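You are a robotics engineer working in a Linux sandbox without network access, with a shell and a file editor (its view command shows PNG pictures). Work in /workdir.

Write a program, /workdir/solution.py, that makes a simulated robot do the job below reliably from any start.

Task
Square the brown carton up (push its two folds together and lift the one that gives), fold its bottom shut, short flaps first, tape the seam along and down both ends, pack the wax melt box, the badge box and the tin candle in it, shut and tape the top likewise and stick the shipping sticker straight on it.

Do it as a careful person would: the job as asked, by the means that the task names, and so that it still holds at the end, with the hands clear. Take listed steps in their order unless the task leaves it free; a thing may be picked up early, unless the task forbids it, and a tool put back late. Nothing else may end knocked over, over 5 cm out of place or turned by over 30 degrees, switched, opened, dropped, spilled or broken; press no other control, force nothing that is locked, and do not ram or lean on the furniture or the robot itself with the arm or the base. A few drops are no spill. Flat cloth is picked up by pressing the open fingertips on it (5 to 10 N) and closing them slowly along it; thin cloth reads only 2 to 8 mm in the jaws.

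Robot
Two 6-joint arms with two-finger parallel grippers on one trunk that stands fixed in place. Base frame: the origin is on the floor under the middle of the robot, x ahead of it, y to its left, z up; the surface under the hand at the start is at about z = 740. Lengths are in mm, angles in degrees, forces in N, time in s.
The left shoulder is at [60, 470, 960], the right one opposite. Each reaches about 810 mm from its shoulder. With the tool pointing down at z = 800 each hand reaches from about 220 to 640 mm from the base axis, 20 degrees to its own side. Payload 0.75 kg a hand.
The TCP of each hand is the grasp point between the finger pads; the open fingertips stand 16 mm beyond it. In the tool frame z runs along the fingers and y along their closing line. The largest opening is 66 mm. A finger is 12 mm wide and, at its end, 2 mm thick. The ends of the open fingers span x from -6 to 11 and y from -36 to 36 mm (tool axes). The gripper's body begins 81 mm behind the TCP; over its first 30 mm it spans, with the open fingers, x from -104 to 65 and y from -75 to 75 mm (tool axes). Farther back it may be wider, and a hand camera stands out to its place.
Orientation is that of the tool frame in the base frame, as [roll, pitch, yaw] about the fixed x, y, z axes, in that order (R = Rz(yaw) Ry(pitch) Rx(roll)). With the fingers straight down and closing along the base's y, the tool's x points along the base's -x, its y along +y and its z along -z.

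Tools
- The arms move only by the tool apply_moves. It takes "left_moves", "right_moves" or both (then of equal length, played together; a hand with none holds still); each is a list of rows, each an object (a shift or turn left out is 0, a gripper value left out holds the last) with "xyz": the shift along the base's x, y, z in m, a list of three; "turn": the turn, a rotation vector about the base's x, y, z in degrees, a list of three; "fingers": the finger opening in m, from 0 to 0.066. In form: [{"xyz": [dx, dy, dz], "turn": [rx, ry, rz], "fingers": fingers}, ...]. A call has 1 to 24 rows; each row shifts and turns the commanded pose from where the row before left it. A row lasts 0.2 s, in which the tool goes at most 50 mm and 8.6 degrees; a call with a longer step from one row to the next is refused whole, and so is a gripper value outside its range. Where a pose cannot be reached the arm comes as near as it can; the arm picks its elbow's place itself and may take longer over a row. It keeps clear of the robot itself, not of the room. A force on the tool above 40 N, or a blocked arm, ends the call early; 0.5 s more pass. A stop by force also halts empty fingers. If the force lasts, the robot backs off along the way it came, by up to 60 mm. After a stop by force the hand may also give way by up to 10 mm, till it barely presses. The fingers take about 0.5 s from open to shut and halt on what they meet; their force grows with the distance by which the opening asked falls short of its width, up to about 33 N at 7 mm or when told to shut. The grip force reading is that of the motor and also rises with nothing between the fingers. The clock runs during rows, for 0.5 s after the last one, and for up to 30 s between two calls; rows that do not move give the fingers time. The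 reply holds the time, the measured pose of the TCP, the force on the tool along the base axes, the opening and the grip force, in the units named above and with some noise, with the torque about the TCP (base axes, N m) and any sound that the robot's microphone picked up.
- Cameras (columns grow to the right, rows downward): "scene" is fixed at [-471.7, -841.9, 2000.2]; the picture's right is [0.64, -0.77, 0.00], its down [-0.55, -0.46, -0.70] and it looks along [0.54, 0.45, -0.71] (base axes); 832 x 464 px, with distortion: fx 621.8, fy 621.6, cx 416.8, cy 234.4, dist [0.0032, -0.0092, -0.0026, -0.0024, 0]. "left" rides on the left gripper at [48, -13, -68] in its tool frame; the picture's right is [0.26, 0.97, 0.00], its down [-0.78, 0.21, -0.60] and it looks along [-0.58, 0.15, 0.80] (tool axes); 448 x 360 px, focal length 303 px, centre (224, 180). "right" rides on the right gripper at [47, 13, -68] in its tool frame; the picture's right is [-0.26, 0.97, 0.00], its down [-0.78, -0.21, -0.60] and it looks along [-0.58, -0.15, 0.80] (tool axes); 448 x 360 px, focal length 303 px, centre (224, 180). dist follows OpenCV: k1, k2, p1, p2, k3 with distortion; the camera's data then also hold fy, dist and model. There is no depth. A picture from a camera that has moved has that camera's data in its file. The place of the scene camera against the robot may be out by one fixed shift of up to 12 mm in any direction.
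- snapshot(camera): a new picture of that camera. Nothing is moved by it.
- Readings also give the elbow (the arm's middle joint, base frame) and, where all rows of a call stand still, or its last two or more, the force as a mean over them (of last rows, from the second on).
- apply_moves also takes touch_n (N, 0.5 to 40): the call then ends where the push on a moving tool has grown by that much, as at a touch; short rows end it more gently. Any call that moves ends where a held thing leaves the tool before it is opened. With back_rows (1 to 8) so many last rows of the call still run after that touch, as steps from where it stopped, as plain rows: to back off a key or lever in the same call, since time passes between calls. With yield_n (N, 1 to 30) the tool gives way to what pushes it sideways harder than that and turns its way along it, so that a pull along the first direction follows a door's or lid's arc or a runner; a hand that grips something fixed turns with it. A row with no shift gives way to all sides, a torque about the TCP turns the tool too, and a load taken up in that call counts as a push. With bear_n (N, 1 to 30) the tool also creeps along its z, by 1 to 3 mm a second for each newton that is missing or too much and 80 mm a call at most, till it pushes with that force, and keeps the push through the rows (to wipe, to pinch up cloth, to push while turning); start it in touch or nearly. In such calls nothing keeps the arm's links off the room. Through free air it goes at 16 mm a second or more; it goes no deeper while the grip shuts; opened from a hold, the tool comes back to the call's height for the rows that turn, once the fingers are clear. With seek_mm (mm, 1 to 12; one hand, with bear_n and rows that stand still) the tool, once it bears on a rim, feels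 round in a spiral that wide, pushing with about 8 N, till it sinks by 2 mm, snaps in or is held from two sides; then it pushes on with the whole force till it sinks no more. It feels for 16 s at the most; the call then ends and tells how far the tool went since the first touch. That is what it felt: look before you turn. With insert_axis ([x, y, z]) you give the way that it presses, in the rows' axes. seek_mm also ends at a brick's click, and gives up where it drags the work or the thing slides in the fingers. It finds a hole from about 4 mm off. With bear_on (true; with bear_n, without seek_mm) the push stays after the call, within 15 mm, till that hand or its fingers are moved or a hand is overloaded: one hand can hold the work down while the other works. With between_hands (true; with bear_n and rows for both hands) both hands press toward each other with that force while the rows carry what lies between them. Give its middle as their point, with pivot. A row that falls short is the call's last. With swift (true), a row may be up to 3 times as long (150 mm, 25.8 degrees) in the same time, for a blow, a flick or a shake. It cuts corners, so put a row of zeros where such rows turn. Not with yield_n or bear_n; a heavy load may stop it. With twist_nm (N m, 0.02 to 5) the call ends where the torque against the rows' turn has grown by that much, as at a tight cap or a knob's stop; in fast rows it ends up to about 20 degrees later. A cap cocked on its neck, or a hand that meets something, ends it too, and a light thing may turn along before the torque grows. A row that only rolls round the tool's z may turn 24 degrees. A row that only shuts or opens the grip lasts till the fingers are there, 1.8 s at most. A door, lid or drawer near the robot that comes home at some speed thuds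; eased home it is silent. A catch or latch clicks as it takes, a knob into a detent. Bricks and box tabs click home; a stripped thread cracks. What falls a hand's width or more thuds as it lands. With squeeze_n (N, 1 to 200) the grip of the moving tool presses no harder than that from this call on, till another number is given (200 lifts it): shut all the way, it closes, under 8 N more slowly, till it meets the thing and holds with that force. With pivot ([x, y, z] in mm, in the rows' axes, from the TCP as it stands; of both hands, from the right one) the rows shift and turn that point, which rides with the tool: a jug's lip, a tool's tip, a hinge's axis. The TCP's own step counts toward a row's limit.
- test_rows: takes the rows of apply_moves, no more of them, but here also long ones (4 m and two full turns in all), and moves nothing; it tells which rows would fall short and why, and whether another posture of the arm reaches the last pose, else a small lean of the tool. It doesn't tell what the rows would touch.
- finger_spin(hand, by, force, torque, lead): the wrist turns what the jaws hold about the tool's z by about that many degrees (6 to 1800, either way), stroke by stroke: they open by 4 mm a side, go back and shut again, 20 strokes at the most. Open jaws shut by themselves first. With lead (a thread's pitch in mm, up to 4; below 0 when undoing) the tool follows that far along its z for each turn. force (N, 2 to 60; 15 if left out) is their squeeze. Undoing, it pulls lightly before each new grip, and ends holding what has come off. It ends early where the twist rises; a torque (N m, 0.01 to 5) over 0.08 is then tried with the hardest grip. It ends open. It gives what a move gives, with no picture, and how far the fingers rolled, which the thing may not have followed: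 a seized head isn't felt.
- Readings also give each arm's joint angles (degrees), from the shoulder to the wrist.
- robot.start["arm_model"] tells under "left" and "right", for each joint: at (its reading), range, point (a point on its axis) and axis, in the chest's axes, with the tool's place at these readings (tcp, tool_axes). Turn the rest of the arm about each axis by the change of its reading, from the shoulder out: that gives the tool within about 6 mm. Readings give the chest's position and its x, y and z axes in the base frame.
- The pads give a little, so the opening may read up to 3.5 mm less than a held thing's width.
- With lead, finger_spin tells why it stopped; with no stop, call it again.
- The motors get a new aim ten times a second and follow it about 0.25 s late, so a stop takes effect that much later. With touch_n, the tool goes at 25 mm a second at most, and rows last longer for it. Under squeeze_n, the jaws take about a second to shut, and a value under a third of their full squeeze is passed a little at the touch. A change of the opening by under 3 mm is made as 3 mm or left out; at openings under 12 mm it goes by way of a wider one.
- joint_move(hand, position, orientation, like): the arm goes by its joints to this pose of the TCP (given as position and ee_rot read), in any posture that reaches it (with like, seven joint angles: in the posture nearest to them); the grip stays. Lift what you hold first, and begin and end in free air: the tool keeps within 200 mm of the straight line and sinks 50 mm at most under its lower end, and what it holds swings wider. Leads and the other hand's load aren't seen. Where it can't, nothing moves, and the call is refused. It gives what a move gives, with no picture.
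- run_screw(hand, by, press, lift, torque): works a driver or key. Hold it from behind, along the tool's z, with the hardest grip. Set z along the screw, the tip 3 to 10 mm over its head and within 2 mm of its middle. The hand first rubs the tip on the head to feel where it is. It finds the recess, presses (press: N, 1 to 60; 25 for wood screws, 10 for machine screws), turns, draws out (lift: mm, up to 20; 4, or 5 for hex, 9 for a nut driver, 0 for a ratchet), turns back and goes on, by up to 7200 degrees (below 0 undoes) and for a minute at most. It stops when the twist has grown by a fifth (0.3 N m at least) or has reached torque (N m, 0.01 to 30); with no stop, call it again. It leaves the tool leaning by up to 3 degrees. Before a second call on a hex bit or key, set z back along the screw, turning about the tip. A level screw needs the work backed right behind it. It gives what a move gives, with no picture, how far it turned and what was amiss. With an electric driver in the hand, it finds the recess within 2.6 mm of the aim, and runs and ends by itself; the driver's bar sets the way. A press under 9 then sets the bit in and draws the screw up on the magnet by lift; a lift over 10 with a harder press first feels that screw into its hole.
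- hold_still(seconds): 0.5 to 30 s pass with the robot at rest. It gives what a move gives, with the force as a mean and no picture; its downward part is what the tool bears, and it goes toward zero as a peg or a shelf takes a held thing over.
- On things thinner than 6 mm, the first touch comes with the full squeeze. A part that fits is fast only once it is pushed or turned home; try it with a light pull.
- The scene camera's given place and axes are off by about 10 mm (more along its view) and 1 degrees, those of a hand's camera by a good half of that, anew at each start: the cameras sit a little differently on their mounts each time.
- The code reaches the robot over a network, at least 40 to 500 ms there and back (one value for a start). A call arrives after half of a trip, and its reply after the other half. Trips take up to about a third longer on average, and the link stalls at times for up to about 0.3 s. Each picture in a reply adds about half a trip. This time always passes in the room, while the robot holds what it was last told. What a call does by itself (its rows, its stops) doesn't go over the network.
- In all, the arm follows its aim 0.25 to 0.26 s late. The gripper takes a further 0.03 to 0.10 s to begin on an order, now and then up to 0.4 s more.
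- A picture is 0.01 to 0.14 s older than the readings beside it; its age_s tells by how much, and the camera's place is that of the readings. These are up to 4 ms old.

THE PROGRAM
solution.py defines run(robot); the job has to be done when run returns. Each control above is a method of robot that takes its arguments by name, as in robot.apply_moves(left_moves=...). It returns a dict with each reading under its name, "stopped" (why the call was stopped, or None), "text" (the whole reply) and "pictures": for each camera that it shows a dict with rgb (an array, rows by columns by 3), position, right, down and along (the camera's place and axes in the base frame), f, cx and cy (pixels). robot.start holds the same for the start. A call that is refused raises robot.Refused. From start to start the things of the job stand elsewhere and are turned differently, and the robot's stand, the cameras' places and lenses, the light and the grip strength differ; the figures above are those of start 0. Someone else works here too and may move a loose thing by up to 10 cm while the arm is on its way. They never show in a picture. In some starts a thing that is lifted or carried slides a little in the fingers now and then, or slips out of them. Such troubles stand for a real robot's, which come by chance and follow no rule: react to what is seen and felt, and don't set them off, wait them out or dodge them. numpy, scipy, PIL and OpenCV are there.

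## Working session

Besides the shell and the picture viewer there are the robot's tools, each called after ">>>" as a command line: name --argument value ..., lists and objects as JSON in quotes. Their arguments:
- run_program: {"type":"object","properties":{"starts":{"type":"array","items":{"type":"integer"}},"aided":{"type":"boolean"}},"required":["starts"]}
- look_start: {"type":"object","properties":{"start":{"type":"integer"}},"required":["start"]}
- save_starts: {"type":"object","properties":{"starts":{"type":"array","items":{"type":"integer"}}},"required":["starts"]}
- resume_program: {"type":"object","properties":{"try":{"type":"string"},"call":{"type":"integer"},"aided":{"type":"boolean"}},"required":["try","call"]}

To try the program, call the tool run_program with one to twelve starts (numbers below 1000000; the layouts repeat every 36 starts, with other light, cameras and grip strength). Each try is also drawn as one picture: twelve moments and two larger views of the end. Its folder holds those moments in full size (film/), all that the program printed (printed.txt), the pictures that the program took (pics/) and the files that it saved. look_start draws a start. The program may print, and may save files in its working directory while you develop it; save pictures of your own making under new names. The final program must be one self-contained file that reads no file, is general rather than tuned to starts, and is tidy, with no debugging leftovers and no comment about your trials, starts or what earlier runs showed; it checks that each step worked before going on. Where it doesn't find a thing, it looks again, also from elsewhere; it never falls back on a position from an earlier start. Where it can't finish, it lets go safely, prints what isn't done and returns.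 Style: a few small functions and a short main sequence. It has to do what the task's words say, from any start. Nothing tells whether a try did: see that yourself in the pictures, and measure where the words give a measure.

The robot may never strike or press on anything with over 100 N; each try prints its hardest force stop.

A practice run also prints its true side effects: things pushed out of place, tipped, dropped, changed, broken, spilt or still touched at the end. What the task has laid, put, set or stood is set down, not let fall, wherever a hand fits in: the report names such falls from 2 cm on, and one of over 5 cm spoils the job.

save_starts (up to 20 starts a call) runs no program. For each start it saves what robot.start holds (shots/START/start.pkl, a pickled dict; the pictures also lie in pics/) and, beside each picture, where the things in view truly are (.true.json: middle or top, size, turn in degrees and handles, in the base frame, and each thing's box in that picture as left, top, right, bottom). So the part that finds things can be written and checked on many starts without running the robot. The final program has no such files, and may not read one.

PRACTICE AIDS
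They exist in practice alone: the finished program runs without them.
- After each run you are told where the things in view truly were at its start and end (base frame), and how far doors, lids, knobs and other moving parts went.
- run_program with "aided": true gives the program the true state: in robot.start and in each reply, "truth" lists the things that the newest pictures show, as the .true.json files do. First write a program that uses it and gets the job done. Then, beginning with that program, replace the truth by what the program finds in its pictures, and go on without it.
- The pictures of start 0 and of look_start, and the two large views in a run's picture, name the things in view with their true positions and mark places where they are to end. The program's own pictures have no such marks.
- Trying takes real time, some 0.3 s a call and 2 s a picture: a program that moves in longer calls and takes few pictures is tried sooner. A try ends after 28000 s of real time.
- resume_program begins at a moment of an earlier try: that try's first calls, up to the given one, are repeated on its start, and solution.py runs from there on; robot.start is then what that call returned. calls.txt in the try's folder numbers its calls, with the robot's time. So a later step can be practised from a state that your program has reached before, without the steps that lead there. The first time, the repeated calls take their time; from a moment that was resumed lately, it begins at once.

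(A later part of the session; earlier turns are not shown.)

```bash
cd /workdir; cat src/p5_job.py src/p6_goods.py
```

```text
# ---------------------------------------------------------------- looking

def look(rig, arm, eye, target, rolls=range(0, 360, 20)):
    """Aims the arm's camera from eye at target, with the nearest of the rolls; gives its picture, if it can."""
    level = frame(target - eye, np.cross(target - eye, UP))
    cameras = [Pose(eye, level @ rotation(roll * UP) @ rotation(-6 * X)) for roll in rolls]
    poses = [camera.carry(arm.mount.inverse()) for camera in cameras]
    options = [q for pose in poses for q in arm.postures(pose) if arm.follow([pose], q)[0] > 8]
    if not options:
        return []
    rig.jump(arm, min(options, key=lambda q: abs(q - arm.q).max()))
    return [rig.view(arm)]


def look_over_table(rig, x=340):
    views = []
    for arm, y in zip(rig.arms[:1] * 2 + rig.arms[1:] * 2, (30, 280, -220, -520)):
        views += look(rig, arm, vec(x, y, 1130), vec(420, y, TABLE))
    return views + [rig.view()]


def find_leaflet(rig):
    views = [rig.view()]
    for aside, aim in ((420, -150), (250, -150), (300, 50), (300, -350)):
        for arm in rig.arms:
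            views += look(rig, arm, vec(300, aside * arm.side - 100, 1150), vec(700, aim, 850), [0])
        with suppress(Trouble):
            spots = calibrate(rig, views)
            if len(spots) > 10:
                return views, np.median(spots, axis=0)
    raise Trouble("there is no print in view to calibrate the cameras on")


def survey(rig):
    """Calibrates the arms and cameras on the leaflet's print; gives pictures of the whole table."""
    views, leaflet = find_leaflet(rig)
    for arm in rig.arms:
        for back, aside, height, roll in ((380, 60, 1100, 0), (400, 130, 1200, 90), (330, 200, 1060, 180),
                                          (380, 100, 1030, 270), (300, 260, 1130, 45), (420, 220, 1090, -70)):
            eye = vec(max(leaflet[0] - back, 280), np.clip(leaflet[1], -200, 0) + aside * arm.side, height)
            views += look(rig, arm, eye, leaflet, [roll - 20, roll, roll + 20])
        views += look(rig, arm, arm.home + 100 * UP, vec(400, -100, TABLE))
    table = look_over_table(rig)
    calibrate(rig, views + table)
    for arm in (None, *rig.arms):
        own = [view for view in views + table if view.arm is arm]
        rig.table_tones[arm] = table_tone(own)
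        if arm:
            arm.finger_mask = np.float32(cv2.blur(np.min([paint(view)["dark"] for view in own], axis=0), (7, 7)) > .15)
    return table + [view for view in views if view.arm and view.camera.R[2, 2] < -.6]


class Job:
    """The robot and what it knows of the things on the table."""

    def __init__(self, robot):
        self.rig = Rig(robot)
        self.goods = (Thing("wax melt box", ("yellow",), (100, 52, 32)),
                      Thing("badge box", ("pink", "rose"), (75, 50, 28)),
                      Thing("tin candle", ("teal",), (54, 54, 36), 45, {0: [drum(15 * UP, 27, 6)]}))
        self.gun = Thing("tape gun", ("red",), (306, 125, 58), 360, GUN_FACES)
        sticker = block(vec(-26, 0, 37.5), (114, 76, .2))
        self.feeder = Thing("sticker", ("white",), (118, 120, 75), 180, {0: [sticker]},
                            [sticker, block(ZERO, (118, 120, 75))])
        self.packed, self.carton, self.guesses, self.views, self.gun_place = [], None, [], [], None

    def obstacles(self, but):
        """What a hand must keep clear of when it takes one of the goods."""
        things = [thing for thing in (self.feeder, *self.goods) if thing is not but and thing not in self.packed]
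        solids = [solid for thing in things for solid in placed(thing.pose, thing.solids)]
        return cKDTree(cloud(solids + self.carton.parts() + [ROBOT_FRONT]))

    def room(self, slabs):
        """How far the slabs keep from the label feeder and the tape gun."""
        solids = [solid for thing in (self.feeder, self.gun) for solid in placed(thing.pose, thing.solids)]
        return gap(cKDTree(cloud(solids)), slabs)

    def clear_place(self, places, sweep):
        """The first of the places where there is room for what sweep(place) takes up."""
        return choose(places, lambda place: self.room(sweep(place)), 14)

    def find(self, thing):
        """Looks for a thing where it was last seen, then all over the table."""
        rig, place = self.rig, thing.pose and thing.pose.p
        if thing.pose:
            arm = rig.left if place[1] > -100 else rig.right
            eye = place + (arm.home - place) * min(1, 130 / norm((arm.home - place)[:2]))
            if thing.locate(look(rig, arm, vec(min(eye[0], 430), eye[1], 1110), place) + [rig.view()]):
                return
        if not any(thing.locate(look_over_table(rig, x)) for x in (340, 270, 400)):
            raise Trouble(f"the {thing.name} is nowhere to be seen")

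    def expect(self, *outcomes):
        """Tells what the carton will be like if the coming moves work."""
        self.guesses = [*outcomes, self.carton]

    def see_carton(self):
        """The carton as it is now; it is looked at again if the hands have been at it."""
        rig = self.rig
        for eye_x in (340, 260, 420) if self.guesses else ():
            target = self.guesses[0].pose.p
            self.views = [view for arm in rig.arms for view in look(rig, arm, vec(eye_x, arm.home[1] + 40 * arm.side, 1130), target)]
            self.views.append(rig.view())
            carton, quality = fit_carton(self.views, self.guesses)
            if quality < .6:
                x, y, _ = spot(self.views, ("card",), carton.pose.p[2] - TABLE, 150)
                shifted = [guess.put((x, y, guess.angle + turn)) for guess in self.guesses for turn in (0, -40, 40, 90)]
                carton, quality = fit_carton(self.views, shifted)
            if quality >= .6:
                self.carton, self.guesses = carton, []
                break
        if self.guesses:
            raise Trouble("the carton is not in a state that is recognised")
        return self.carton

    def check_carton(self, views):
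        self.expect()
        carton, quality = fit_carton(views, [self.carton])
        if quality < .4 or not carton.is_at(self.carton[:3], 14, 7):
            raise Trouble("the carton has been moved")

    def approach(self, paths, outcome):
        """Takes the hands to the start of their paths and makes sure that the carton has stayed meanwhile."""
        self.expect()
        self.rig.enter(paths)
        self.check_carton([self.rig.view(arm) for arm in (None, *paths)])
        self.expect(outcome)

    def repeat(self, step, *args, tries=4):
        """Runs a step, which looks first and tells if all is as it should be already, until it does tell so."""
        trouble = "it did not work"
        for _ in range(tries + 1):
            try:
                if step(self, *args):
                    return
            except Trouble as error:
                trouble = error
                self.rig.back_off(*self.rig.arms)
        raise Trouble(trouble)


def find_everything(job):
    views = survey(job.rig)
    for thing in (*job.goods, job.gun, job.feeder):
        if not thing.locate(views):
            job.find(thing)
    job.gun_place = job.gun.pose
    for x in (270, 400, None):
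        job.carton, quality = find_flat_carton(views)
        if quality > .6:
            return
        views = x and look_over_table(job.rig, x)
    raise Trouble("the carton is nowhere to be seen")


# ---------------------------------------------------------------- the goods

PACKING = {  # its place along the seam and above the floor, the hand's lean, and the grip's offset to the leaning side
    "wax melt box": (46, 0, 18, 24), "badge box": (-48, 0, 7, -26), "tin candle": (2, 32, 16, 0)}
PARKING = [(x, y) for y in range(185, 400, 35) for x in range(265, 520 if y > 310 else 450, 35)]
HANDING_OVER = [(x, y) for y in (0, 50, -50) for x in (310, 370, 260)]


def carrying_path(good, start, turn, lean, offset, way, tilt=0):
    """From above the good to above the end of the way, whose x axes point to the side that the hand leans to."""
    grasp = Pose((offset - 10 * sind(lean)) * X + (good.size[2] / 2 - 14) * UP, rotation(tilt * X) @ frame(leaning(X, lean), X))
    pick = start.carry(Pose(ZERO, rotation(turn * UP))).carry(grasp)
    way = [pose.carry(grasp) for pose in way]
    over = pick.moved(max(100, way[0].p[2] - pick.p[2] - 20) * UP)
    return [pick.moved(100 * UP).opened(OPEN), pick, over, *way]


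def packed_pose(good, carton):
    along, height = PACKING[good.name][:2]
    return on_table(*carton.at(along, 0, 0)[:2], carton.angle + 180, 2 * BOARD + height + good.size[2] / 2)


def packing_paths(good, start, carton):
    along, height, lean, offset = PACKING[good.name]
    end = packed_pose(good, carton)
    inside = end.moved(-10 * (along > 20) * carton.u)
    over = inside.moved((185 - height) * UP)
    way = [over.moved(170 * Y), over, inside.moved(30 * UP), end.moved(12 * UP), end.moved(-1.5 * UP)]
    return [carrying_path(good, start, turn, lean, offset, way) for turn in range(0, 360, good.period)]


def leeway(arm, path, obstacles, tight=None):
    """The lesser of the hand's room at the pick, or at the tight poses, and the arm's ease along the path."""
    room = min(gap(obstacles, placed(pose, HAND_PARTS)) for pose in tight or path[1:2])
    return min(room, arm.best_posture(path)[0]) if room > 4 else room - 50


def carry(job, arm, good, path):
    rig, before = job.rig, good.pose
    rig.enter({arm: path})
    if not good.locate([rig.view(arm), rig.view()]):
        raise Trouble(f"the {good.name} has been moved")
    shift, turn = good.pose.p - before.p, norm(rotvec(good.pose.R @ before.R.T))
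    if norm(shift) > 12 or turn > 7 and good.period > 90:
        raise Trouble(f"the {good.name} has been moved")
    rig.go(arm, path[1].moved(shift + 40 * UP), free=True)
    rig.go(arm, path[1].moved(shift), step=15)
    rig.take_hold(arm, good.size[1], squeeze=12)
    try:
        rig.go(arm, *path[2:-2], step=25, free=True)
        rig.check_hold(arm, good.size[1])
    except Trouble:
        if arm.opening > 15:
            rig.retrace(arm, path[1:-2])
        raise
    rig.strive(arm, *path[-2:], step=6)
    rig.grip(arm, good.size[1] + 10)
    rig.go(arm, *path[-2:2:-1], step=25)
    rig.leave(arm)


def parking_ways(job, good, obstacles):
    """The left hand parks the good; or else the right hand passes it on, or one of them first brings it nearer."""
    left, right = job.rig.arms

    def way(arm, end, turn, lean, tilt=0):
        return arm, end, carrying_path(good, good.pose, turn, lean, 0, [end.moved(z * UP) for z in (100, 12, -1.5)], tilt)

    def roomy(end):
        return gap(obstacles, placed(end, good.solids)) > 25

    for arm, places in ((left, PARKING), (right, HANDING_OVER)):
        ends = [good.lying(x, y, side) for x, y in sorted(places, key=lambda xy: norm(good.pose.p[:2] - xy))
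                for side in (180, 135 * arm.side, 90 * arm.side)]
        fitting = (end for end in ends if roomy(end) and (arm is right or readiness(job, good, end, obstacles) >= 10))
        ends = list(itertools.islice(fitting, 4))
        for lean, tilt in ((0, 0), (15, 0), (30, 0), (45, 0), (0, 13), (0, -13)):
            yield from (way(arm, end, turn, lean, tilt) for end in ends for turn in range(0, 360, good.period))
    for skew, arm, distance in itertools.product((0, 20, -20), (left, right), (120, 80, 170)):
        x, y, _ = good.pose.p + distance * heading(bearing(arm.shoulder - good.pose.p))
        for turn, lean in itertools.product(range(skew, 340, good.period), (15, 30, 45, 60)):
            end = good.lying(x, y, bearing(good.pose.R[:, 0]) + turn)
            if x > 240 and roomy(end):
                yield way(arm, end, turn, lean)


def readiness(job, good, pose, obstacles):
    carton = Carton(*PACKING_PLACES[0], stance="upright")
    return max(leeway(job.rig.left, path, obstacles) for path in packing_paths(good, pose, carton))


def park(job, good):
    """Puts it out of the carton's way, where the left hand can take it later."""
    job.find(good)
    obstacles = job.obstacles(but=good)
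    if good.pose.p[1] > (160 if job.carton.stance == "lying" else 0) and readiness(job, good, good.pose, obstacles) >= 7:
        return True
    arm, end, path = choose(parking_ways(job, good, obstacles), lambda way: leeway(way[0], way[2], obstacles, way[2][1::4]), 8)
    carry(job, arm, good, path)
    good.pose = end


def is_packed(job, good):
    carton = job.carton
    views = look(job.rig, job.rig.left, carton.at(-25, 0, 240), carton.pose.p)
    inside = packed_pose(good, carton)
    numbers, quality = best_fit(lambda n: placed(nudge(inside, vec(*n[:2], 0, 0, 0, n[2])), good.faces[0]), [ZERO],
                                (20, 20, 20), views, good.colours)
    return quality > .3


def pack(job, good):
    left = job.rig.left
    if good in job.packed:
        if is_packed(job, good):
            return True
        job.packed.remove(good)
    job.repeat(drag, PACKING_PLACES)
    job.repeat(park, good)
    obstacles = job.obstacles(but=good)
    path = choose(packing_paths(good, good.pose, job.carton), lambda path: leeway(left, path, obstacles), 12)
    job.packed.append(good)
    job.expect()
    carry(job, left, good, path)
```

```bash
cd /workdir; cat src/p7_carton.py src/p9_main.py
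```

```text
# ---------------------------------------------------------------- erecting the carton

SETTING_TIME = 15
DEEPEST = {"inverted": 150, "upright": 143}
SQUARING_PLACES = [(375 - 5 * k, -280 - 11 * k, -90) for k in range(8)]
STANDING_PLACES = [(345 - 10 * k, -120 - 5 * k, -62) for k in range(4)]
PACKING_PLACES = [(315 - x, -60 - y, -62) for y in (0, 10, 20, 30) for x in (0, 12)]
SEALING_PLACES = [(372 - k, -110 - 12 * k, -3) for k in range(6)]


def slide_flat(job):
    """Draws the flat carton, under two pressing fingertips, to where both hands reach its folds."""
    rig, arm, carton = job.rig, job.rig.right, job.see_carton()

    def sheared(place):
        return Carton(place[0], place[1] + 128, place[2], 135).parts()

    place = job.clear_place(SQUARING_PLACES, sheared)
    if carton.skew > 45 or carton.is_at(place, 14, 5):
        return True
    aside = [carton.put((max(carton.x, 410), place[1], carton.angle))] if abs(wrap(carton.angle - place[2])) > 40 else []

    def path_at(along, across):
        way = [Pose(c.at(along, across, 6), frame(-UP, -c.w), OPEN) for c in [carton, *aside, carton.put(place)]]
        return [way[0].moved(above), *way, way[-1].moved(above)]

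    above = (80 + 150 * sind(carton.skew)) * UP
    path = arm.easiest([path_at(30, -20), path_at(80, -40), path_at(125, -40)])
    job.approach({arm: path}, carton.put(place))
    rig.go(arm, path[1].moved(10 * UP), step=20, free=carton.skew < 8)
    rig.touch_table([arm])
    level = (arm.pose.p[2] - path[1].p[2]) * UP
    rig.go(arm, *[pose.moved(level).pushing(-9 * UP) for pose in path[1:-1]], step=20, turn=5)
    rig.go(arm, path[-2].moved(level), path[-1])
    rig.leave(arm)


def seat_on_folds(job, carton):
    """Sets the shut fingertips against both folds, each at the height of its crease, and pushes them together."""
    rig, (left, right), u = job.rig, job.rig.arms, carton.u
    corner = carton.at(-105 - 75 * cosd(carton.skew), 0, 0)
    folds = {left: corner - u, right: corner + 361 * u}
    rise = {left: 1.9 * UP, right: 6.5 * UP + 150 * (slope(u, carton.skew) - slope(u, 2)) * (carton.skew > 8)}

    def path_at(arm, lean):
        beside = Pose(folds[arm] - 13 * arm.side * u, frame(leaning(-arm.side * u, lean), arm.side * carton.w), 0)
        return [beside.moved(80 * UP).opened(OPEN), beside.moved(10 * UP)]

    paths = {arm: arm.easiest([path_at(arm, lean) for lean in (28, 32, 36)]) for arm in rig.arms}
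    job.approach(paths, carton.squared())
    job.guesses += [carton.squared(60), carton.squared(25)]
    rig.move({arm: [path[0].opened(0)] * 2 + path[1:] for arm, path in paths.items()}, free=True)
    heights = rig.touch_table(rig.arms)
    seats = {arm: Pose(folds[arm] + (heights[arm] - TABLE) * UP + rise[arm], arm.goal.R) for arm in rig.arms}
    trim = {arm: ZERO for arm in rig.arms}
    for _ in range(4):
        rig.move({arm: [seat.moved(-16 * arm.side * u + 8 * UP), seat.moved(-8 * arm.side * u + trim[arm]),
                        seat.moved(trim[arm]).pushing(3 * arm.side * u)] for arm, seat in seats.items()}, step=5)
        errors = {arm: seat.p[2] - arm.pose.p[2] for arm, seat in seats.items()}
        if max(map(abs, errors.values())) < .8:
            break
        trim = {arm: trim[arm] + .7 * errors[arm] * UP for arm in rig.arms}
    seats = {arm: seat._replace(p=arm.pose.p) for arm, seat in seats.items()}
    rig.move({arm: [seat.pushing(np.interp(carton.skew, (8, 35), (19, 8)) * arm.side * u)] for arm, seat in seats.items()})
    return seats[left], seats[right]


def seat_on_roof(job, carton):
    """For a carton that is nearly square: the left fingertips back its lower fold, the right ones press on its roof."""
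    rig, (left, right), u, shear = job.rig, job.rig.arms, carton.u, 75 * cosd(carton.skew)
    stop = Pose(carton.at(-109 - shear, 0, 7), frame(leaning(-u, 41), carton.w), 0)
    seat = Pose(carton.at(70 + shear, 0, 150 * sind(carton.skew) + 2 * BOARD), frame(-UP, -carton.w), 0)
    paths = {left: [stop.moved(-40 * u + 90 * UP).opened(OPEN), stop.moved(-15 * u)],
             right: [seat.moved(80 * UP).opened(OPEN), seat.moved(15 * UP)]}
    job.approach(paths, carton.squared())
    rig.move({arm: [path[0].opened(0)] * 4 + path[1:] for arm, path in paths.items()}, free=True)
    rig.move({left: [stop], right: [seat.pushing(-5 * UP)]}, step=5)
    return stop._replace(p=left.pose.p), seat._replace(p=right.pose.p)


def square_up(job):
    """Lifts the fold that gives while pushing both together, and on past square, since the creases spring back.

    The left hand backs the carton as long as there is room for it; then the right one presses it to the table.
    """
    if job.see_carton().skew > 82:
        return True
    job.repeat(slide_flat)
    rig, (left, right), carton = job.rig, job.rig.arms, job.carton
    stop, seat = (seat_on_folds if carton.skew < 60 else seat_on_roof)(job, carton)
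    u, first = carton.u, carton.skew if carton.skew > 8 else 2
    pivot, length = seat.moved(-150 * slope(u, first)), 150
    ducked = stop._replace(R=frame(leaning(-u, 41), carton.w))
    for angle in [a for a in (6, 10, 16, *range(24, 113, 8), 122, 132) if a > first]:
        push = (np.interp(angle, (2, 35, 95, 130), (0, 2.5, 2.5, 5)) * slope(u, angle + 90)
                - np.interp(angle, (8, 35, 65, 85, 96, 104, 112, 130), (20, 12, 10, 16, 13, 8, 6, 4)) * slope(u, angle))
        paths = {right: [pivot.moved(length * slope(u, angle)).pushing(push)]}
        if angle < 90:
            paths[left] = [stop.towards(ducked, np.interp(angle, (30, 70), (0, 1))).pushing(-(push @ u) * u)]
        elif left.goal.p[2] < TABLE + 50:
            rig.go(left, ducked, ducked.moved(-8 * u + 10 * UP), ducked.moved(-20 * u + 60 * UP), ducked.moved(-90 * u + 180 * UP))
        rig.move(paths, step=6)
        length -= .6 * right.lag @ slope(u, angle)
        if abs(length - 150) > 12:
            raise Trouble("the fold did not give")
    rig.wait(SETTING_TIME)
    rig.go(right, *[pivot.moved((length + 3) * slope(u, angle)) for angle in (125, 112, 100, 88, 76)], step=8)
    rig.go(right, right.goal.moved(40 * u + 40 * UP))
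    rig.leave(left, right)


def stand_on_end(job):
    """Pinches the bottom flap of the lying carton's roof and swings the carton up, to stand on its top flaps."""
    rig, arm, carton = job.rig, job.rig.left, job.see_carton()
    if carton.stance == "inverted":
        return True
    place = job.clear_place(STANDING_PLACES, lambda place: Carton(*place, stance="inverted").parts())
    depth = 75 * sind(carton.skew) + BOARD / 2
    fingers = frame(vec(sind(50), 0, -cosd(50)), -X)

    def swing(part, lift):
        x, y, angle = carton[:3] + part * (vec(*place) - carton[:3])
        tilt = 90 * part
        body = on_table(x, y, angle, 126 * sind(tilt) + (depth + BOARD / 2) * cosd(tilt) + lift)
        pinch = vec(75 * cosd(carton.skew) - 28, depth + 6 * min(1, 5 * part), 102)
        return body.carry(Pose(ZERO, rotation((90 - tilt) * X))).carry(Pose(pinch, rotation(-max(7, 25 - tilt) * X) @ fingers))

    way = [swing(part, 20 * min(1, 3 * part)) for part in np.linspace(0, 1, 10)] + [swing(1, -1)]
    before = way[0].moved(-55 * way[0].R[:, 2]).opened(60)
    job.approach({arm: [before.moved(70 * UP), before, *way]}, Carton(*place, stance="inverted"))
    rig.go(arm, before, free=True)
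    rig.go(arm, way[0].opened(40), step=15)
    rig.take_hold(arm, BOARD)
    rig.go(arm, *way[1:-1], step=20, turn=6)
    rig.go(arm, way[-1], step=5)
    rig.grip(arm, 28)
    rig.go(arm, way[-1].moved(60 * UP), step=20)
    rig.leave(arm)


# ---------------------------------------------------------------- the flaps

def on_flap(carton, out, angle, radius, distance):
    """A point that far from the hinge and off the outer face of the upper flap on one side, bent in by the angle."""
    long = abs(out @ carton.w) > .5
    hinge = carton.pose.p + (HALF_WIDTH * out + LONG_HINGE * UP if long else HALF_LENGTH * out + SHORT_HINGE * UP)
    return hinge + radius * slope(out, angle + 90) + distance * slope(out, angle)


def drag(job, places):
    """Takes the carton by its right long flap and draws it to the first of the places that is clear."""
    rig, arm, carton = job.rig, job.rig.right, job.see_carton()
    place = job.clear_place(places, lambda place: carton.put(place).parts())
    if carton.is_at(place, 12, 4):
        return True
    stops = [carton.put(carton[:3] + part * (vec(*place) - carton[:3])) for part in np.linspace(0, 1, 5)]
    for k in (1, 2, 3):
        shifts = [(*stops[k].at(0, -aside, 0)[:2], stops[k].angle) for aside in (0, 10, 20, 30)]
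        stops[k] = carton.put(job.clear_place(shifts, lambda place: carton.put(place).parts()))

    def path_with(tilt, side):
        way = [Pose(on_flap(c, -c.w, c.right, 52, 0) + 1.5 * tilt * c.u,
                    frame(-slope(-c.w, c.right + 90) * cosd(tilt) - c.u * sind(tilt), side * c.u)) for c in stops]
        return [way[0].moved(-60 * way[0].R[:, 2]).opened(50), *way, way[-1].moved(-50 * way[-1].R[:, 2])]

    path = arm.easiest(path_with(tilt, side) for tilt in (0, 20, 35) for side in (-1, 1))
    job.approach({arm: path}, carton.put(place))
    rig.go(arm, path[1], step=20, free=True)
    rig.take_hold(arm, BOARD)
    rig.go(arm, *[pose.moved(3 * UP) for pose in path[1:-1]], path[-2], step=15, turn=5)
    rig.grip(arm, 40)
    rig.go(arm, path[-1], step=20)
    rig.leave(arm)


def bend(job, sides, first, last, stance, rolls, outcome):
    """Bends two opposite flaps at once, each with shut fingertips, and holds them till the creases have set.

    stance(angle) gives the fingertips' distance from the hinge and the hand's lean.
    """
    rig, carton, way = job.rig, job.carton, np.sign(last - first)
    angles = np.linspace(first, last, int(abs(last - first) / 11) + 2)
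    back = np.linspace(last, first + .3 * (last - first), 6)

    def path_with(out, roll, lower):
        def tip(angle, distance):
            radius, lean = stance(angle)
            axes = frame(leaning(out, lean + lower), -out) @ rotation(roll * UP)
            return Pose(on_flap(carton, out, angle, radius, way * distance), axes, 0)

        return [tip(first, 26).moved(70 * UP).opened(OPEN), tip(first, 26), *[tip(angle, 5) for angle in angles],
                *[tip(angle, 8) for angle in back], tip(back[-1], 8).moved(80 * UP)]

    paths = {arm: arm.easiest(path_with(out, roll, lower) for lower in (0, 5, 10) for roll in rolls)
             for arm, out in sides.items()}
    job.approach(paths, outcome)
    rig.move({arm: [path[0].opened(0)] * 3 + path[1:2] for arm, path in paths.items()}, step=25, free=True)
    if max(norm(arm.lag) for arm in sides) > 9:
        raise Trouble("a hand has landed on the carton")
    extra = {arm: 0 for arm in sides}
    for k in [*range(len(angles)), len(angles) - 1]:
        inward = {arm: -way * slope(out, angles[k]) for arm, out in sides.items()}
        push = min(7, abs(angles[k] - first) / 2)
        rig.move({arm: [paths[arm][2 + k].pushing((push + extra[arm]) * inward[arm])] for arm in sides}, step=8)
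        lags = {arm: arm.lag @ inward[arm] for arm in sides}
        extra = {arm: np.clip(extra[arm] + .3 * lags[arm], -4, 7) for arm in sides}
        if max(lags.values()) > 14:
            raise Trouble("a flap is jammed")
    rig.wait(SETTING_TIME)
    rig.move({arm: path[2 + len(angles):] for arm, path in paths.items()}, step=10)
    rig.leave(*sides)


def fold_short_flaps(job):
    """They go well past level, to spring back to about level; the hands are rolled to fit between the long flaps."""
    carton = job.see_carton()
    bend(job, {job.rig.left: -carton.u, job.rig.right: carton.u}, 0, DEEPEST[carton.stance],
         lambda angle: (np.interp(angle, (40, 80), (55, 42)), np.interp(angle, (70, 140), (35, 6))), (50, -50),
         carton._replace(near=88, far=88))
    return True


def fold_long_flaps(job):
    carton = job.see_carton()
    bend(job, {arm: arm.side * carton.w for arm in job.rig.arms}, min(carton.left, carton.right), 88,
         lambda angle: (58, max(35, 14 - angle)), (0, 25, -25), carton._replace(left=52, right=52))


def shut_flaps(job, places):
    """Folds the short flaps at one of the places, then the long ones where they can be taped."""
    carton = job.see_carton()
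    if min(carton.left, carton.right) > 44:
        return True
    if max(carton.left, carton.right) < 30:
        job.repeat(drag, places)
        job.repeat(fold_short_flaps)
    job.repeat(drag, SEALING_PLACES)
    fold_long_flaps(job)


# ---------------------------------------------------------------- the job

def clear_the_bench(job):
    job.repeat(slide_gun, GUN_PARKING)
    for good in sorted(job.goods, key=lambda good: norm(good.pose.p - job.rig.left.shoulder)):
        job.repeat(park, good)


def erect(job):
    job.repeat(square_up)


def stand(job):
    job.repeat(stand_on_end)


def shut_bottom(job):
    job.repeat(shut_flaps, STANDING_PLACES)


def tape_bottom(job):
    job.repeat(tape, tries=2)


def flip(job):
    job.repeat(turn_over)


def flare(job):
    job.repeat(open_out)


def fill(job):
    for good in job.goods:
        job.repeat(pack, good)


def shut_top(job):
    job.repeat(shut_flaps, PACKING_PLACES)


def tape_top(job):
    job.repeat(tape, tries=2)


def gun_back(job):
    job.repeat(slide_gun, job.gun_place)


def sticker(job):
    job.repeat(label)


STEPS = [find_everything, clear_the_bench, erect, stand, shut_bottom, tape_bottom, flip, flare, fill, shut_top, tape_top, gun_back, sticker]
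```

```bash
cd /workdir; cat src/p8_tape.py src/p8b_label.py
```

```text
# ---------------------------------------------------------------- the tape gun

GUN_PARKING = on_table(420, -650, 5, 29)
GUN_GRASP = Pose(vec(-53, -17, -20), frame(leaning(X, 13), -X))
GUN_HANDLE, GUN_HUB = block(vec(-90, -17, 2), (128, 19, 27)), drum(vec(37, 10, 25), 35.5, 2)
GUN_FACES = {0: [GUN_HUB, GUN_HANDLE],
             180: [block(vec(-99, -17, 7), (106, 19, 27)), GUN_HUB[GUN_HUB[:, 1] > 26] - vec(4, 1, 46)]}
ROLLER = vec(141.5, -50.5, 0)
GUN_OUTLINE = np.vstack([drum(ROLLER - UP, 12.5, 56), drum(vec(33, 9, -1), 53.5, 56),
                         [(-45, -32, -29), (-45, 22, -29), (-152, -17, -15)]])
ON_THE_END, SWIVEL = 120.5, 2.4
# The roller's height over the top, and the gun's pitch.
UP_THE_FAR_END = [(-50, 83), (-50, 83), (-48, 83), (-36, 81), (-24, 79), (-13, 77), (-6, 76)]
DOWN_THE_NEAR_END = [(-12, 33), (-16, 33), (-25, 33), (-35, 33), (-46, 33), (-56, 33)]
# The roller's place along the seam and over the top, the gun's pitch, and the push along the seam and upwards.
ONTO_THE_TOP = [(120.5, 0, 74, -7, 0), (120.5, 7, 72, -5, -1), (114, 15, 68, -1.5, -.5), (102, 15, 66, 0, 0), (98, 13, 66, 0, -7),
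                (90, 13, 66, 0, -11), (76, 13, 66, 0, -11), (62, 13, 66, 0, -11)]
ALONG_THE_SEAM = [(40, 13, 60, 0, -11), (10, 13, 54, 0, -11), (-20, 13, 48, 0, -11), (-50, 13, 42, 0, -11),
                  (-80, 13, 38, 0, -11), (-95, 13, 36, 0, -11), (-106, 13, 35, 0, -11), (-117, 12, 34, 0, -6),
                  (-126, 6, 33, 0, -1), (-126, -6, 33, 1, 0)]


def grasp_gun(job, way):
    """Takes the lying gun by its handle, in a posture that can follow the way."""
    rig, arm, gun, before = job.rig, job.rig.right, job.gun, job.gun.pose
    rig.enter({arm: [before.carry(GUN_GRASP).moved(130 * UP).opened(OPEN), *way]})
    if not gun.locate([rig.view(arm), rig.view()]) or before.steps_to(gun.pose, 12, 6) > 1:
        raise Trouble("the tape gun has been moved")
    grasp = gun.pose.carry(GUN_GRASP).opened(50)
    rig.go(arm, grasp.moved(50 * UP), free=True)
    rig.go(arm, grasp, step=15)
    rig.take_hold(arm, 20)


def release_gun(job, place):
    rig, arm = job.rig, job.rig.right
    rig.grip(arm, 50)
    rig.go(arm, arm.goal.moved(110 * UP))
    rig.leave(arm)
    job.gun.pose = place


def turn_gun_over(job):
    """For a gun on its wrong face: held lightly by its handle's end, it swings upright and is laid on the right one."""
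    rig, arm, gun, middle = job.rig, job.rig.right, job.gun.pose, vec(400, -620, TABLE)

    def path_with(slant, angle, side):
        def tips(point, towards, lean):
            axes = frame(leaning(heading(towards), lean), side * heading(towards))
            return Pose(point + TIP * axes[:, 2], axes)

        first, last = bearing(gun.R[:, 0]), angle + 180
        start = tips(gun.p + gun.R @ vec(-125, -17, 8), first, slant)
        hanging = [tips(middle + 300 * UP, first + part * wrap(last - first), lean)
                   for part, lean in ((0, 0), (.5, 0), (1, -30), (1, 20))]
        arc = [tips(middle + 145 * heading(angle) + 281 * slope(heading(last), tilt), last, 20)
               for tilt in np.linspace(60, 6.5, 5)]
        return [start.moved(100 * UP).opened(OPEN), start.moved(40 * UP), start, *hanging, *arc]

    path = arm.easiest(path_with(*option) for option in itertools.product((0, -20, 20), (5, 45, -35), (-1, 1)))
    rig.enter({arm: path})
    rig.go(arm, path[1], free=True)
    rig.go(arm, path[2], step=15)
    rig.take_hold(arm, 20, squeeze=12)
    rig.go(arm, *path[3:6], step=20)
    rig.take_hold(arm, 20)
    rig.go(arm, *path[6:], step=15, turn=5)
    release_gun(job, GUN_PARKING)


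def slide_gun(job, place):
    job.find(job.gun)
    if job.gun.pose.R[2, 2] < 0:
        return turn_gun_over(job)
    if job.gun.pose.steps_to(place, 25, 12) == 1:
        return True
    way = [job.gun.pose.carry(GUN_GRASP).moved(3 * UP), place.carry(GUN_GRASP).moved(3 * UP), place.carry(GUN_GRASP)]
    grasp_gun(job, way)
    job.rig.go(job.rig.right, *way, step=15, turn=4)
    release_gun(job, place)


def upright_gun(roller, u, pitch):
    axes = frame(np.cross(u, UP), slope(u, -pitch))
    return Pose(roller - axes @ ROLLER, axes)


def raising(lying):
    """The gun's way to upright. Its nose stays on the table, since carried level it would swivel in the fingers."""
    hand, way = lying.carry(GUN_GRASP).p, []
    for part in np.linspace(0, 1, 11):
        axes = lying.towards(upright_gun(ZERO, heading(-55), 80), part).R
        x, y, _ = hand + part * vec(76, 124, 0) - axes @ GUN_GRASP.p
        lift = np.interp(part, (0, .25, .6, 1), (0, 2, 2, 32))
        way.append(Pose(vec(x, y, TABLE + lift - (GUN_OUTLINE @ axes[2]).min()), axes))
    return way


def rolling(carton, hold, along, height, pitch, forward=0, upward=0):
    """The hand's pose for the roller to press on the carton there."""
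    gun = upright_gun(carton.at(along, 0, height), carton.u, pitch)
    return gun.carry(hold).pushing(forward * carton.u + upward * UP)


def bear_gun(arm, hold):
    arm.tool, arm.centre, arm.weight = *placed(hold.inverse(), [ROLLER, vec(26, 0, 0)]), 4


def slipped(slide, swivel):
    """The hand's pose on the gun, which always swivels a little under its weight."""
    return Pose(GUN_GRASP.p - slide * X, rotation(-swivel * Y) @ GUN_GRASP.R)


def see_hold(job):
    """Measures how the gun sits in the fingers, and makes sure that the carton has stayed."""
    rig, hand = job.rig, job.rig.right.pose
    views = look(rig, rig.left, job.carton.at(-70, 110, 240), hand.p) + [rig.view()]
    (slide, swivel, *_), quality = fit(lambda n: placed(hand.moved(n[2:]).carry(slipped(*n[:2]).inverse()), [GUN_HANDLE]),
                                       (0, SWIVEL, 0, 0, 0), (8, 3, 3, 3, .5), views, job.gun.colours)
    job.check_carton(views[-1:])
    if quality < .25 or abs(slide) > 18 or abs(swivel - SWIVEL) > 7:
        raise Trouble("the tape gun has slipped in the fingers")
    return slipped(slide, (swivel + SWIVEL) / 2)


def holding_paths(carton, lean):
    """The left hand first holds both long flaps down, then, out of the gun's way, only the carton."""
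    back = heading(carton.angle + 150)
    across = Pose(carton.at(-40, 0, 4), frame(leaning(back, lean), back))
    aside = Pose(carton.at(-10, 58, 4), frame(leaning(carton.w, 50), -carton.w))
    return [across.moved(110 * UP + 70 * carton.w).opened(OPEN), across.moved(62 * UP),
            across.pushing(-8 * UP), across.pushing(-16 * UP),
            across, across.moved(30 * UP + 10 * carton.w), across.moved(40 * UP + 130 * carton.w), aside.moved(40 * UP),
            aside.pushing(-8 * UP), aside.pushing(-15 * UP)]


def run_gun(job, hold):
    """Rolls the tape up the far end, along the seam and down the near end, and tilts the gun there till it cuts.

    Tape that sticks is heard ripping off the roll.
    """
    rig, (left, right), carton = job.rig, job.rig.arms, job.carton
    holding = left.easiest(holding_paths(carton, lean) for lean in (40, 45, 50))
    aside = 0

    def roll(*step):
        nonlocal aside
        rig.go(right, rolling(carton, hold, *step).moved(aside * carton.w), step=5, turn=3)
        aside = np.clip(aside - .6 * (right.pose.p + right.pose.R @ right.tool - carton.pose.p) @ carton.w, -12, 12)

    def roll_on_end(steps, inward):
        rig.heard, push = "", 9.5
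        for height, pitch in steps:
            roll(-inward * ON_THE_END, height, pitch, inward * push)
            push = push if "rip" in rig.heard else min(push + 1.2, 13)

    rig.enter({left: holding})
    rig.go(left, holding[1], free=True)
    rig.go(left, *holding[2:4], step=8)
    rig.go(right, rolling(carton, hold, 140, -50, 83), rolling(carton, hold, 130, -50, 83), step=15, free=True)
    roll_on_end(UP_THE_FAR_END, -1)
    if rig.heard.count("rip") < 2:
        raise Trouble("the tape did not stick to the far end")
    for step in ONTO_THE_TOP:
        roll(*step)
    rig.go(left, *holding[4:8], step=25)
    rig.go(left, *holding[8:], step=8)
    for step in ALONG_THE_SEAM:
        roll(*step)
    roll_on_end(DOWN_THE_NEAR_END, 1)
    for pitch in range(38, 80, 5):
        if "snap" not in rig.heard:
            roll(-ON_THE_END, -54, pitch, 6)


def lay_gun_down(job, way, hold):
    """From anywhere on the carton, back along the way that it was raised."""
    rig, (left, right), carton = job.rig, job.rig.arms, job.carton
    if right.opening < 12:
        return
    roller = right.pose.p + right.pose.R @ right.tool
    if abs((roller - carton.pose.p) @ carton.w) < 60:
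        off = right.pose.moved(20 * unit(roller - carton.pose.p))
        rig.strive(right, off, off.moved(max(0, carton.at(0, 0, 60)[2] - roller[2]) * UP), step=15)
        rig.back_off(left)
        rig.strive(right, way[-1].carry(hold).moved(80 * UP), step=25)
    rig.retrace(right, [pose.carry(hold) for pose in way])
    right.drop_load()
    release_gun(job, way[0])


def shows_tape(views, points, across, normal):
    """Whether each of the points of a face is more orange, in some view of that face, than the card beside it."""
    def contrast(view):
        warmth = [sample(paint(view)["warmth"], view.project(points + off * across), np.nan) for off in (-10, 10, -46, 46)]
        return np.nan_to_num(np.minimum(*warmth[:2]) - np.maximum(*warmth[2:]))

    seen = [contrast(view) for view in views if unit(view.camera.p - points[0]) @ normal > .25]
    return np.max([np.zeros(len(points)), *seen], axis=0) > .1


def seam_is_taped(job, carton):
    return shows_tape(job.views, np.array([carton.at(along, 0, 0) for along in range(-91, 92, 14)]), carton.w, UP)


def is_taped(job):
    """Whether the pictures show tape all along the seam and down the near end."""
    carton = job.carton
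    if min(carton.left, carton.right) < 80 or not seam_is_taped(job, carton).all():
        return False
    end = np.array([carton.at(-HALF_LENGTH - 2, 0, -down) for down in (18, 28, 38)])
    views = job.views + look(job.rig, job.rig.left, carton.at(-225, 70, 160), end[1])
    return shows_tape(views, end, carton.w, -carton.u).all()


def tape(job):
    rig, arm, carton = job.rig, job.rig.right, job.see_carton()
    if is_taped(job):
        return True
    if not any(carton.is_at(place, 20, 6) for place in SEALING_PLACES):
        if carton.right < 80:
            drag(job, SEALING_PLACES)
        else:
            clasp(job, job.clear_place(SEALING_PLACES, lambda place: carton.put(place).parts()))
        return False
    job.repeat(slide_gun, GUN_PARKING)
    grasp_gun(job, [pose.carry(GUN_GRASP) for pose in raising(job.gun.pose)[:2]])
    way = raising(job.gun.pose) + [upright_gun(carton.at(150, -170, -20), heading(carton.angle - 25), 83)]
    hold = slipped(0, SWIVEL)
    bear_gun(arm, hold)
    try:
        rig.go(arm, *[pose.carry(hold) for pose in way[1:]], rolling(carton, hold, 140, -20, 83), step=20, turn=5, free=True)
        hold = see_hold(job)
        bear_gun(arm, hold)
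        job.expect(carton._replace(left=90, right=90, near=90, far=90))
        run_gun(job, hold)
    finally:
        lay_gun_down(job, way, hold)


# ---------------------------------------------------------------- the shut carton

TURNING_PLACES = [(x, -110 - 20 * k, angle) for x, angle in ((330, 2), (315, 8)) for k in range(5)]


def clasping_paths(job, carton, place, turning):
    """Both hands' paths to hold the carton by its long sides and take it to the place, turned over or not.

    One hand is open and the other nearly shut, so that three points are sure to bear.
    """
    def tips(arm, part, lift, off=0, push=10):
        x, y, angle = carton[:3] + part * (vec(*place) - carton[:3])
        turn, inward = 180 * part * turning, -arm.side * Y
        lean = 12 - turn / 7.5
        height = 108 * sind(turn) + max(126 * cosd(turn), -54 * cosd(turn)) if turning else carton.pose.p[2] - TABLE
        body = on_table(x, y, angle, height + lift).carry(Pose(ZERO, rotation(turn * Y)))
        hand = Pose(-(79 + off) * inward + (0 if turning else 32) * UP, frame(slope(inward, -lean), UP if turning else -UP))
        return body.carry(hand).opened(OPEN if arm.side > 0 or off > 30 else 15).pushing(push * body.R @ inward)

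    lift = 20 if turning else 5
    return {arm: [tips(arm, 0, 150, 50, 0), tips(arm, 0, 0, 20, 0), tips(arm, 0, 0, 0, 0), tips(arm, 0, 0),
                  *[tips(arm, part, lift) for part in np.linspace(0, 1, 13)],
                  tips(arm, 1, -3), tips(arm, 1, 0, 0, 0), tips(arm, 1, 0, 20, 0), tips(arm, 1, 170, 40, 0)]
            for arm in job.rig.arms}


def clasp(job, place, turning=False):
    rig, carton = job.rig, job.carton
    paths = clasping_paths(job, carton, place, turning)
    job.approach(paths, Carton(*place, stance="upright") if turning else carton.put(place))
    for first, last, step in ((1, 2, 30), (2, 4, 8), (4, -4, 20), (-4, -2, 8), (-2, None, 25)):
        rig.move({arm: path[first:last] for arm, path in paths.items()}, step=step, turn=6, free=first == 1)
    rig.leave(*rig.arms)


def turn_over(job):
    """Turns the carton end over end onto its taped bottom; first it is moved, if there is no room for that."""
    carton = Carton(*job.see_carton()[:4], 90, 90, 90, 90, "inverted")
    if seam_is_taped(job, carton).mean() < .5:
        job.carton = job.carton if job.carton.stance == "upright" else Carton(*carton[:4], stance="upright")
        return True
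    job.carton = carton

    def sweep(start, place):
        path = clasping_paths(job, start, place, True)[job.rig.left]
        flared = Carton(*place, left=-70, right=-70, stance="upright")
        return [part for pose in path[1:-1] for part in placed(pose, HAND_PARTS)] + flared.parts()

    place = job.clear_place(TURNING_PLACES, lambda place: sweep(carton.put(place), place))
    clasp(job, place, turning=carton.is_at(place) or job.room(sweep(carton, place)) > 12)


def open_out(job):
    """Bends the long top flaps outwards, to make room for the hand."""
    carton = job.see_carton()
    if max(carton.left, carton.right) < -30:
        return True
    bend(job, {arm: arm.side * carton.w for arm in job.rig.arms}, max(carton.left, carton.right), -70,
         lambda angle: (58, 20), (0, 25, -25), carton._replace(left=-42, right=-42))


# ---------------------------------------------------------------- the sticker

STICKER_ACROSS = 30
PEELING = [(0, 0), (-10, 3), (-30, 10), (-55, 30), (-80, 70), (-90, 130)]  # along the sticker, and up
LAYING = [(-25, 130), (-25, 85), (-25, 55), (-28, 45), (-34, 35), (-39, 25), (-42, 16), (-44, 9), (-45, 4)]
LETTING_GO = [(-49, 4), (-54, 5), (-60, 7), (-75, 13), (-100, 40), (-110, 120)]


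def sticking_path(job, side, twist):
    """From the feeder to the carton; the fingers take the sticker's free end, straight on or over a corner."""
    carton, axes = job.carton, frame(slope(X, -25), side * Y)
    grasp = Pose(-np.clip(twist, -26, 26) * Y, rotation(twist * slope(X, 65)) @ axes)
    peel = [job.feeder.pose.carry(Pose(vec(along * cosd(twist) ** 1.5 - 71, 0, 37.5 + up), np.eye(3))).carry(grasp)
            for along, up in PEELING]
    lay = [Pose(carton.at(along, STICKER_ACROSS, up), carton.pose.R @ rotation(5 * Y)).carry(grasp)
           for along, up in LAYING + LETTING_GO]
    before = peel[0].moved(-45 * peel[0].R[:, 2])
    return [before.moved(110 * UP).opened(OPEN), before.opened(30), *peel, *lay]


def sticker_on(job):
    """The sticker's place along and across the carton's top and its turn there, if it is seen."""
    carton = job.carton

    def shape(numbers):
        pose = Pose(carton.at(*numbers[:2], .5), rotation((carton.angle + numbers[2]) * UP))
        return placed(pose, [block(ZERO, (114, 76, .2))])

    numbers, quality = best_fit(shape, [(0, STICKER_ACROSS, 0)], (20, 20, 15), job.views, ("white",))
    return numbers if quality > .5 else None


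def label(job):
    rig, (left, right), carton = job.rig, job.rig.arms, job.see_carton()
    if sticker_on(job) is not None:
        return True
    job.find(job.feeder)

    obstacles = cKDTree(cloud(carton.parts() + [ROBOT_FRONT]))
    path = choose((sticking_path(job, side, twist) for twist in (0, -20, 20, -35, 35, -50, 50, -65, 65) for side in (1, -1)),
                  lambda path: leeway(left, path, obstacles, path[1:7]), 12)
    rig.enter({left: path})
    rig.go(left, path[1], free=True)
    rig.go(left, path[2], step=10, free=True)
    rig.grip(left, 0)
    rig.go(left, *path[3:9], step=12, free=True)
    lay, let_go = path[9:8 + len(LAYING)], path[8 + len(LAYING):]
    presses = [Pose(carton.at(along, STICKER_ACROSS, 1), frame(leaning(-carton.w, 25), carton.w)) for along in (26, 0, -22, -42, 40)]
    job.approach({right: [presses[0].moved(100 * UP - 110 * carton.w).opened(OPEN), *presses]}, carton)
    rig.go(left, lay[0], free=True)
    rig.go(left, *lay[1:], step=6)
    rig.go(right, presses[0].moved(40 * UP).opened(20), free=True)
    for k, press in enumerate(presses):
        rig.go(right, press.moved(12 * UP), press.pushing(-10 * UP), step=6)
        if k == 1:
            rig.grip(left, 10)
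            rig.go(left, *let_go[:-1], step=6)
            rig.go(left, let_go[-1])
        rig.go(right, press.moved(12 * UP), step=6)
    rig.go(right, presses[-1].moved(100 * UP))
    rig.leave(left, right)
```

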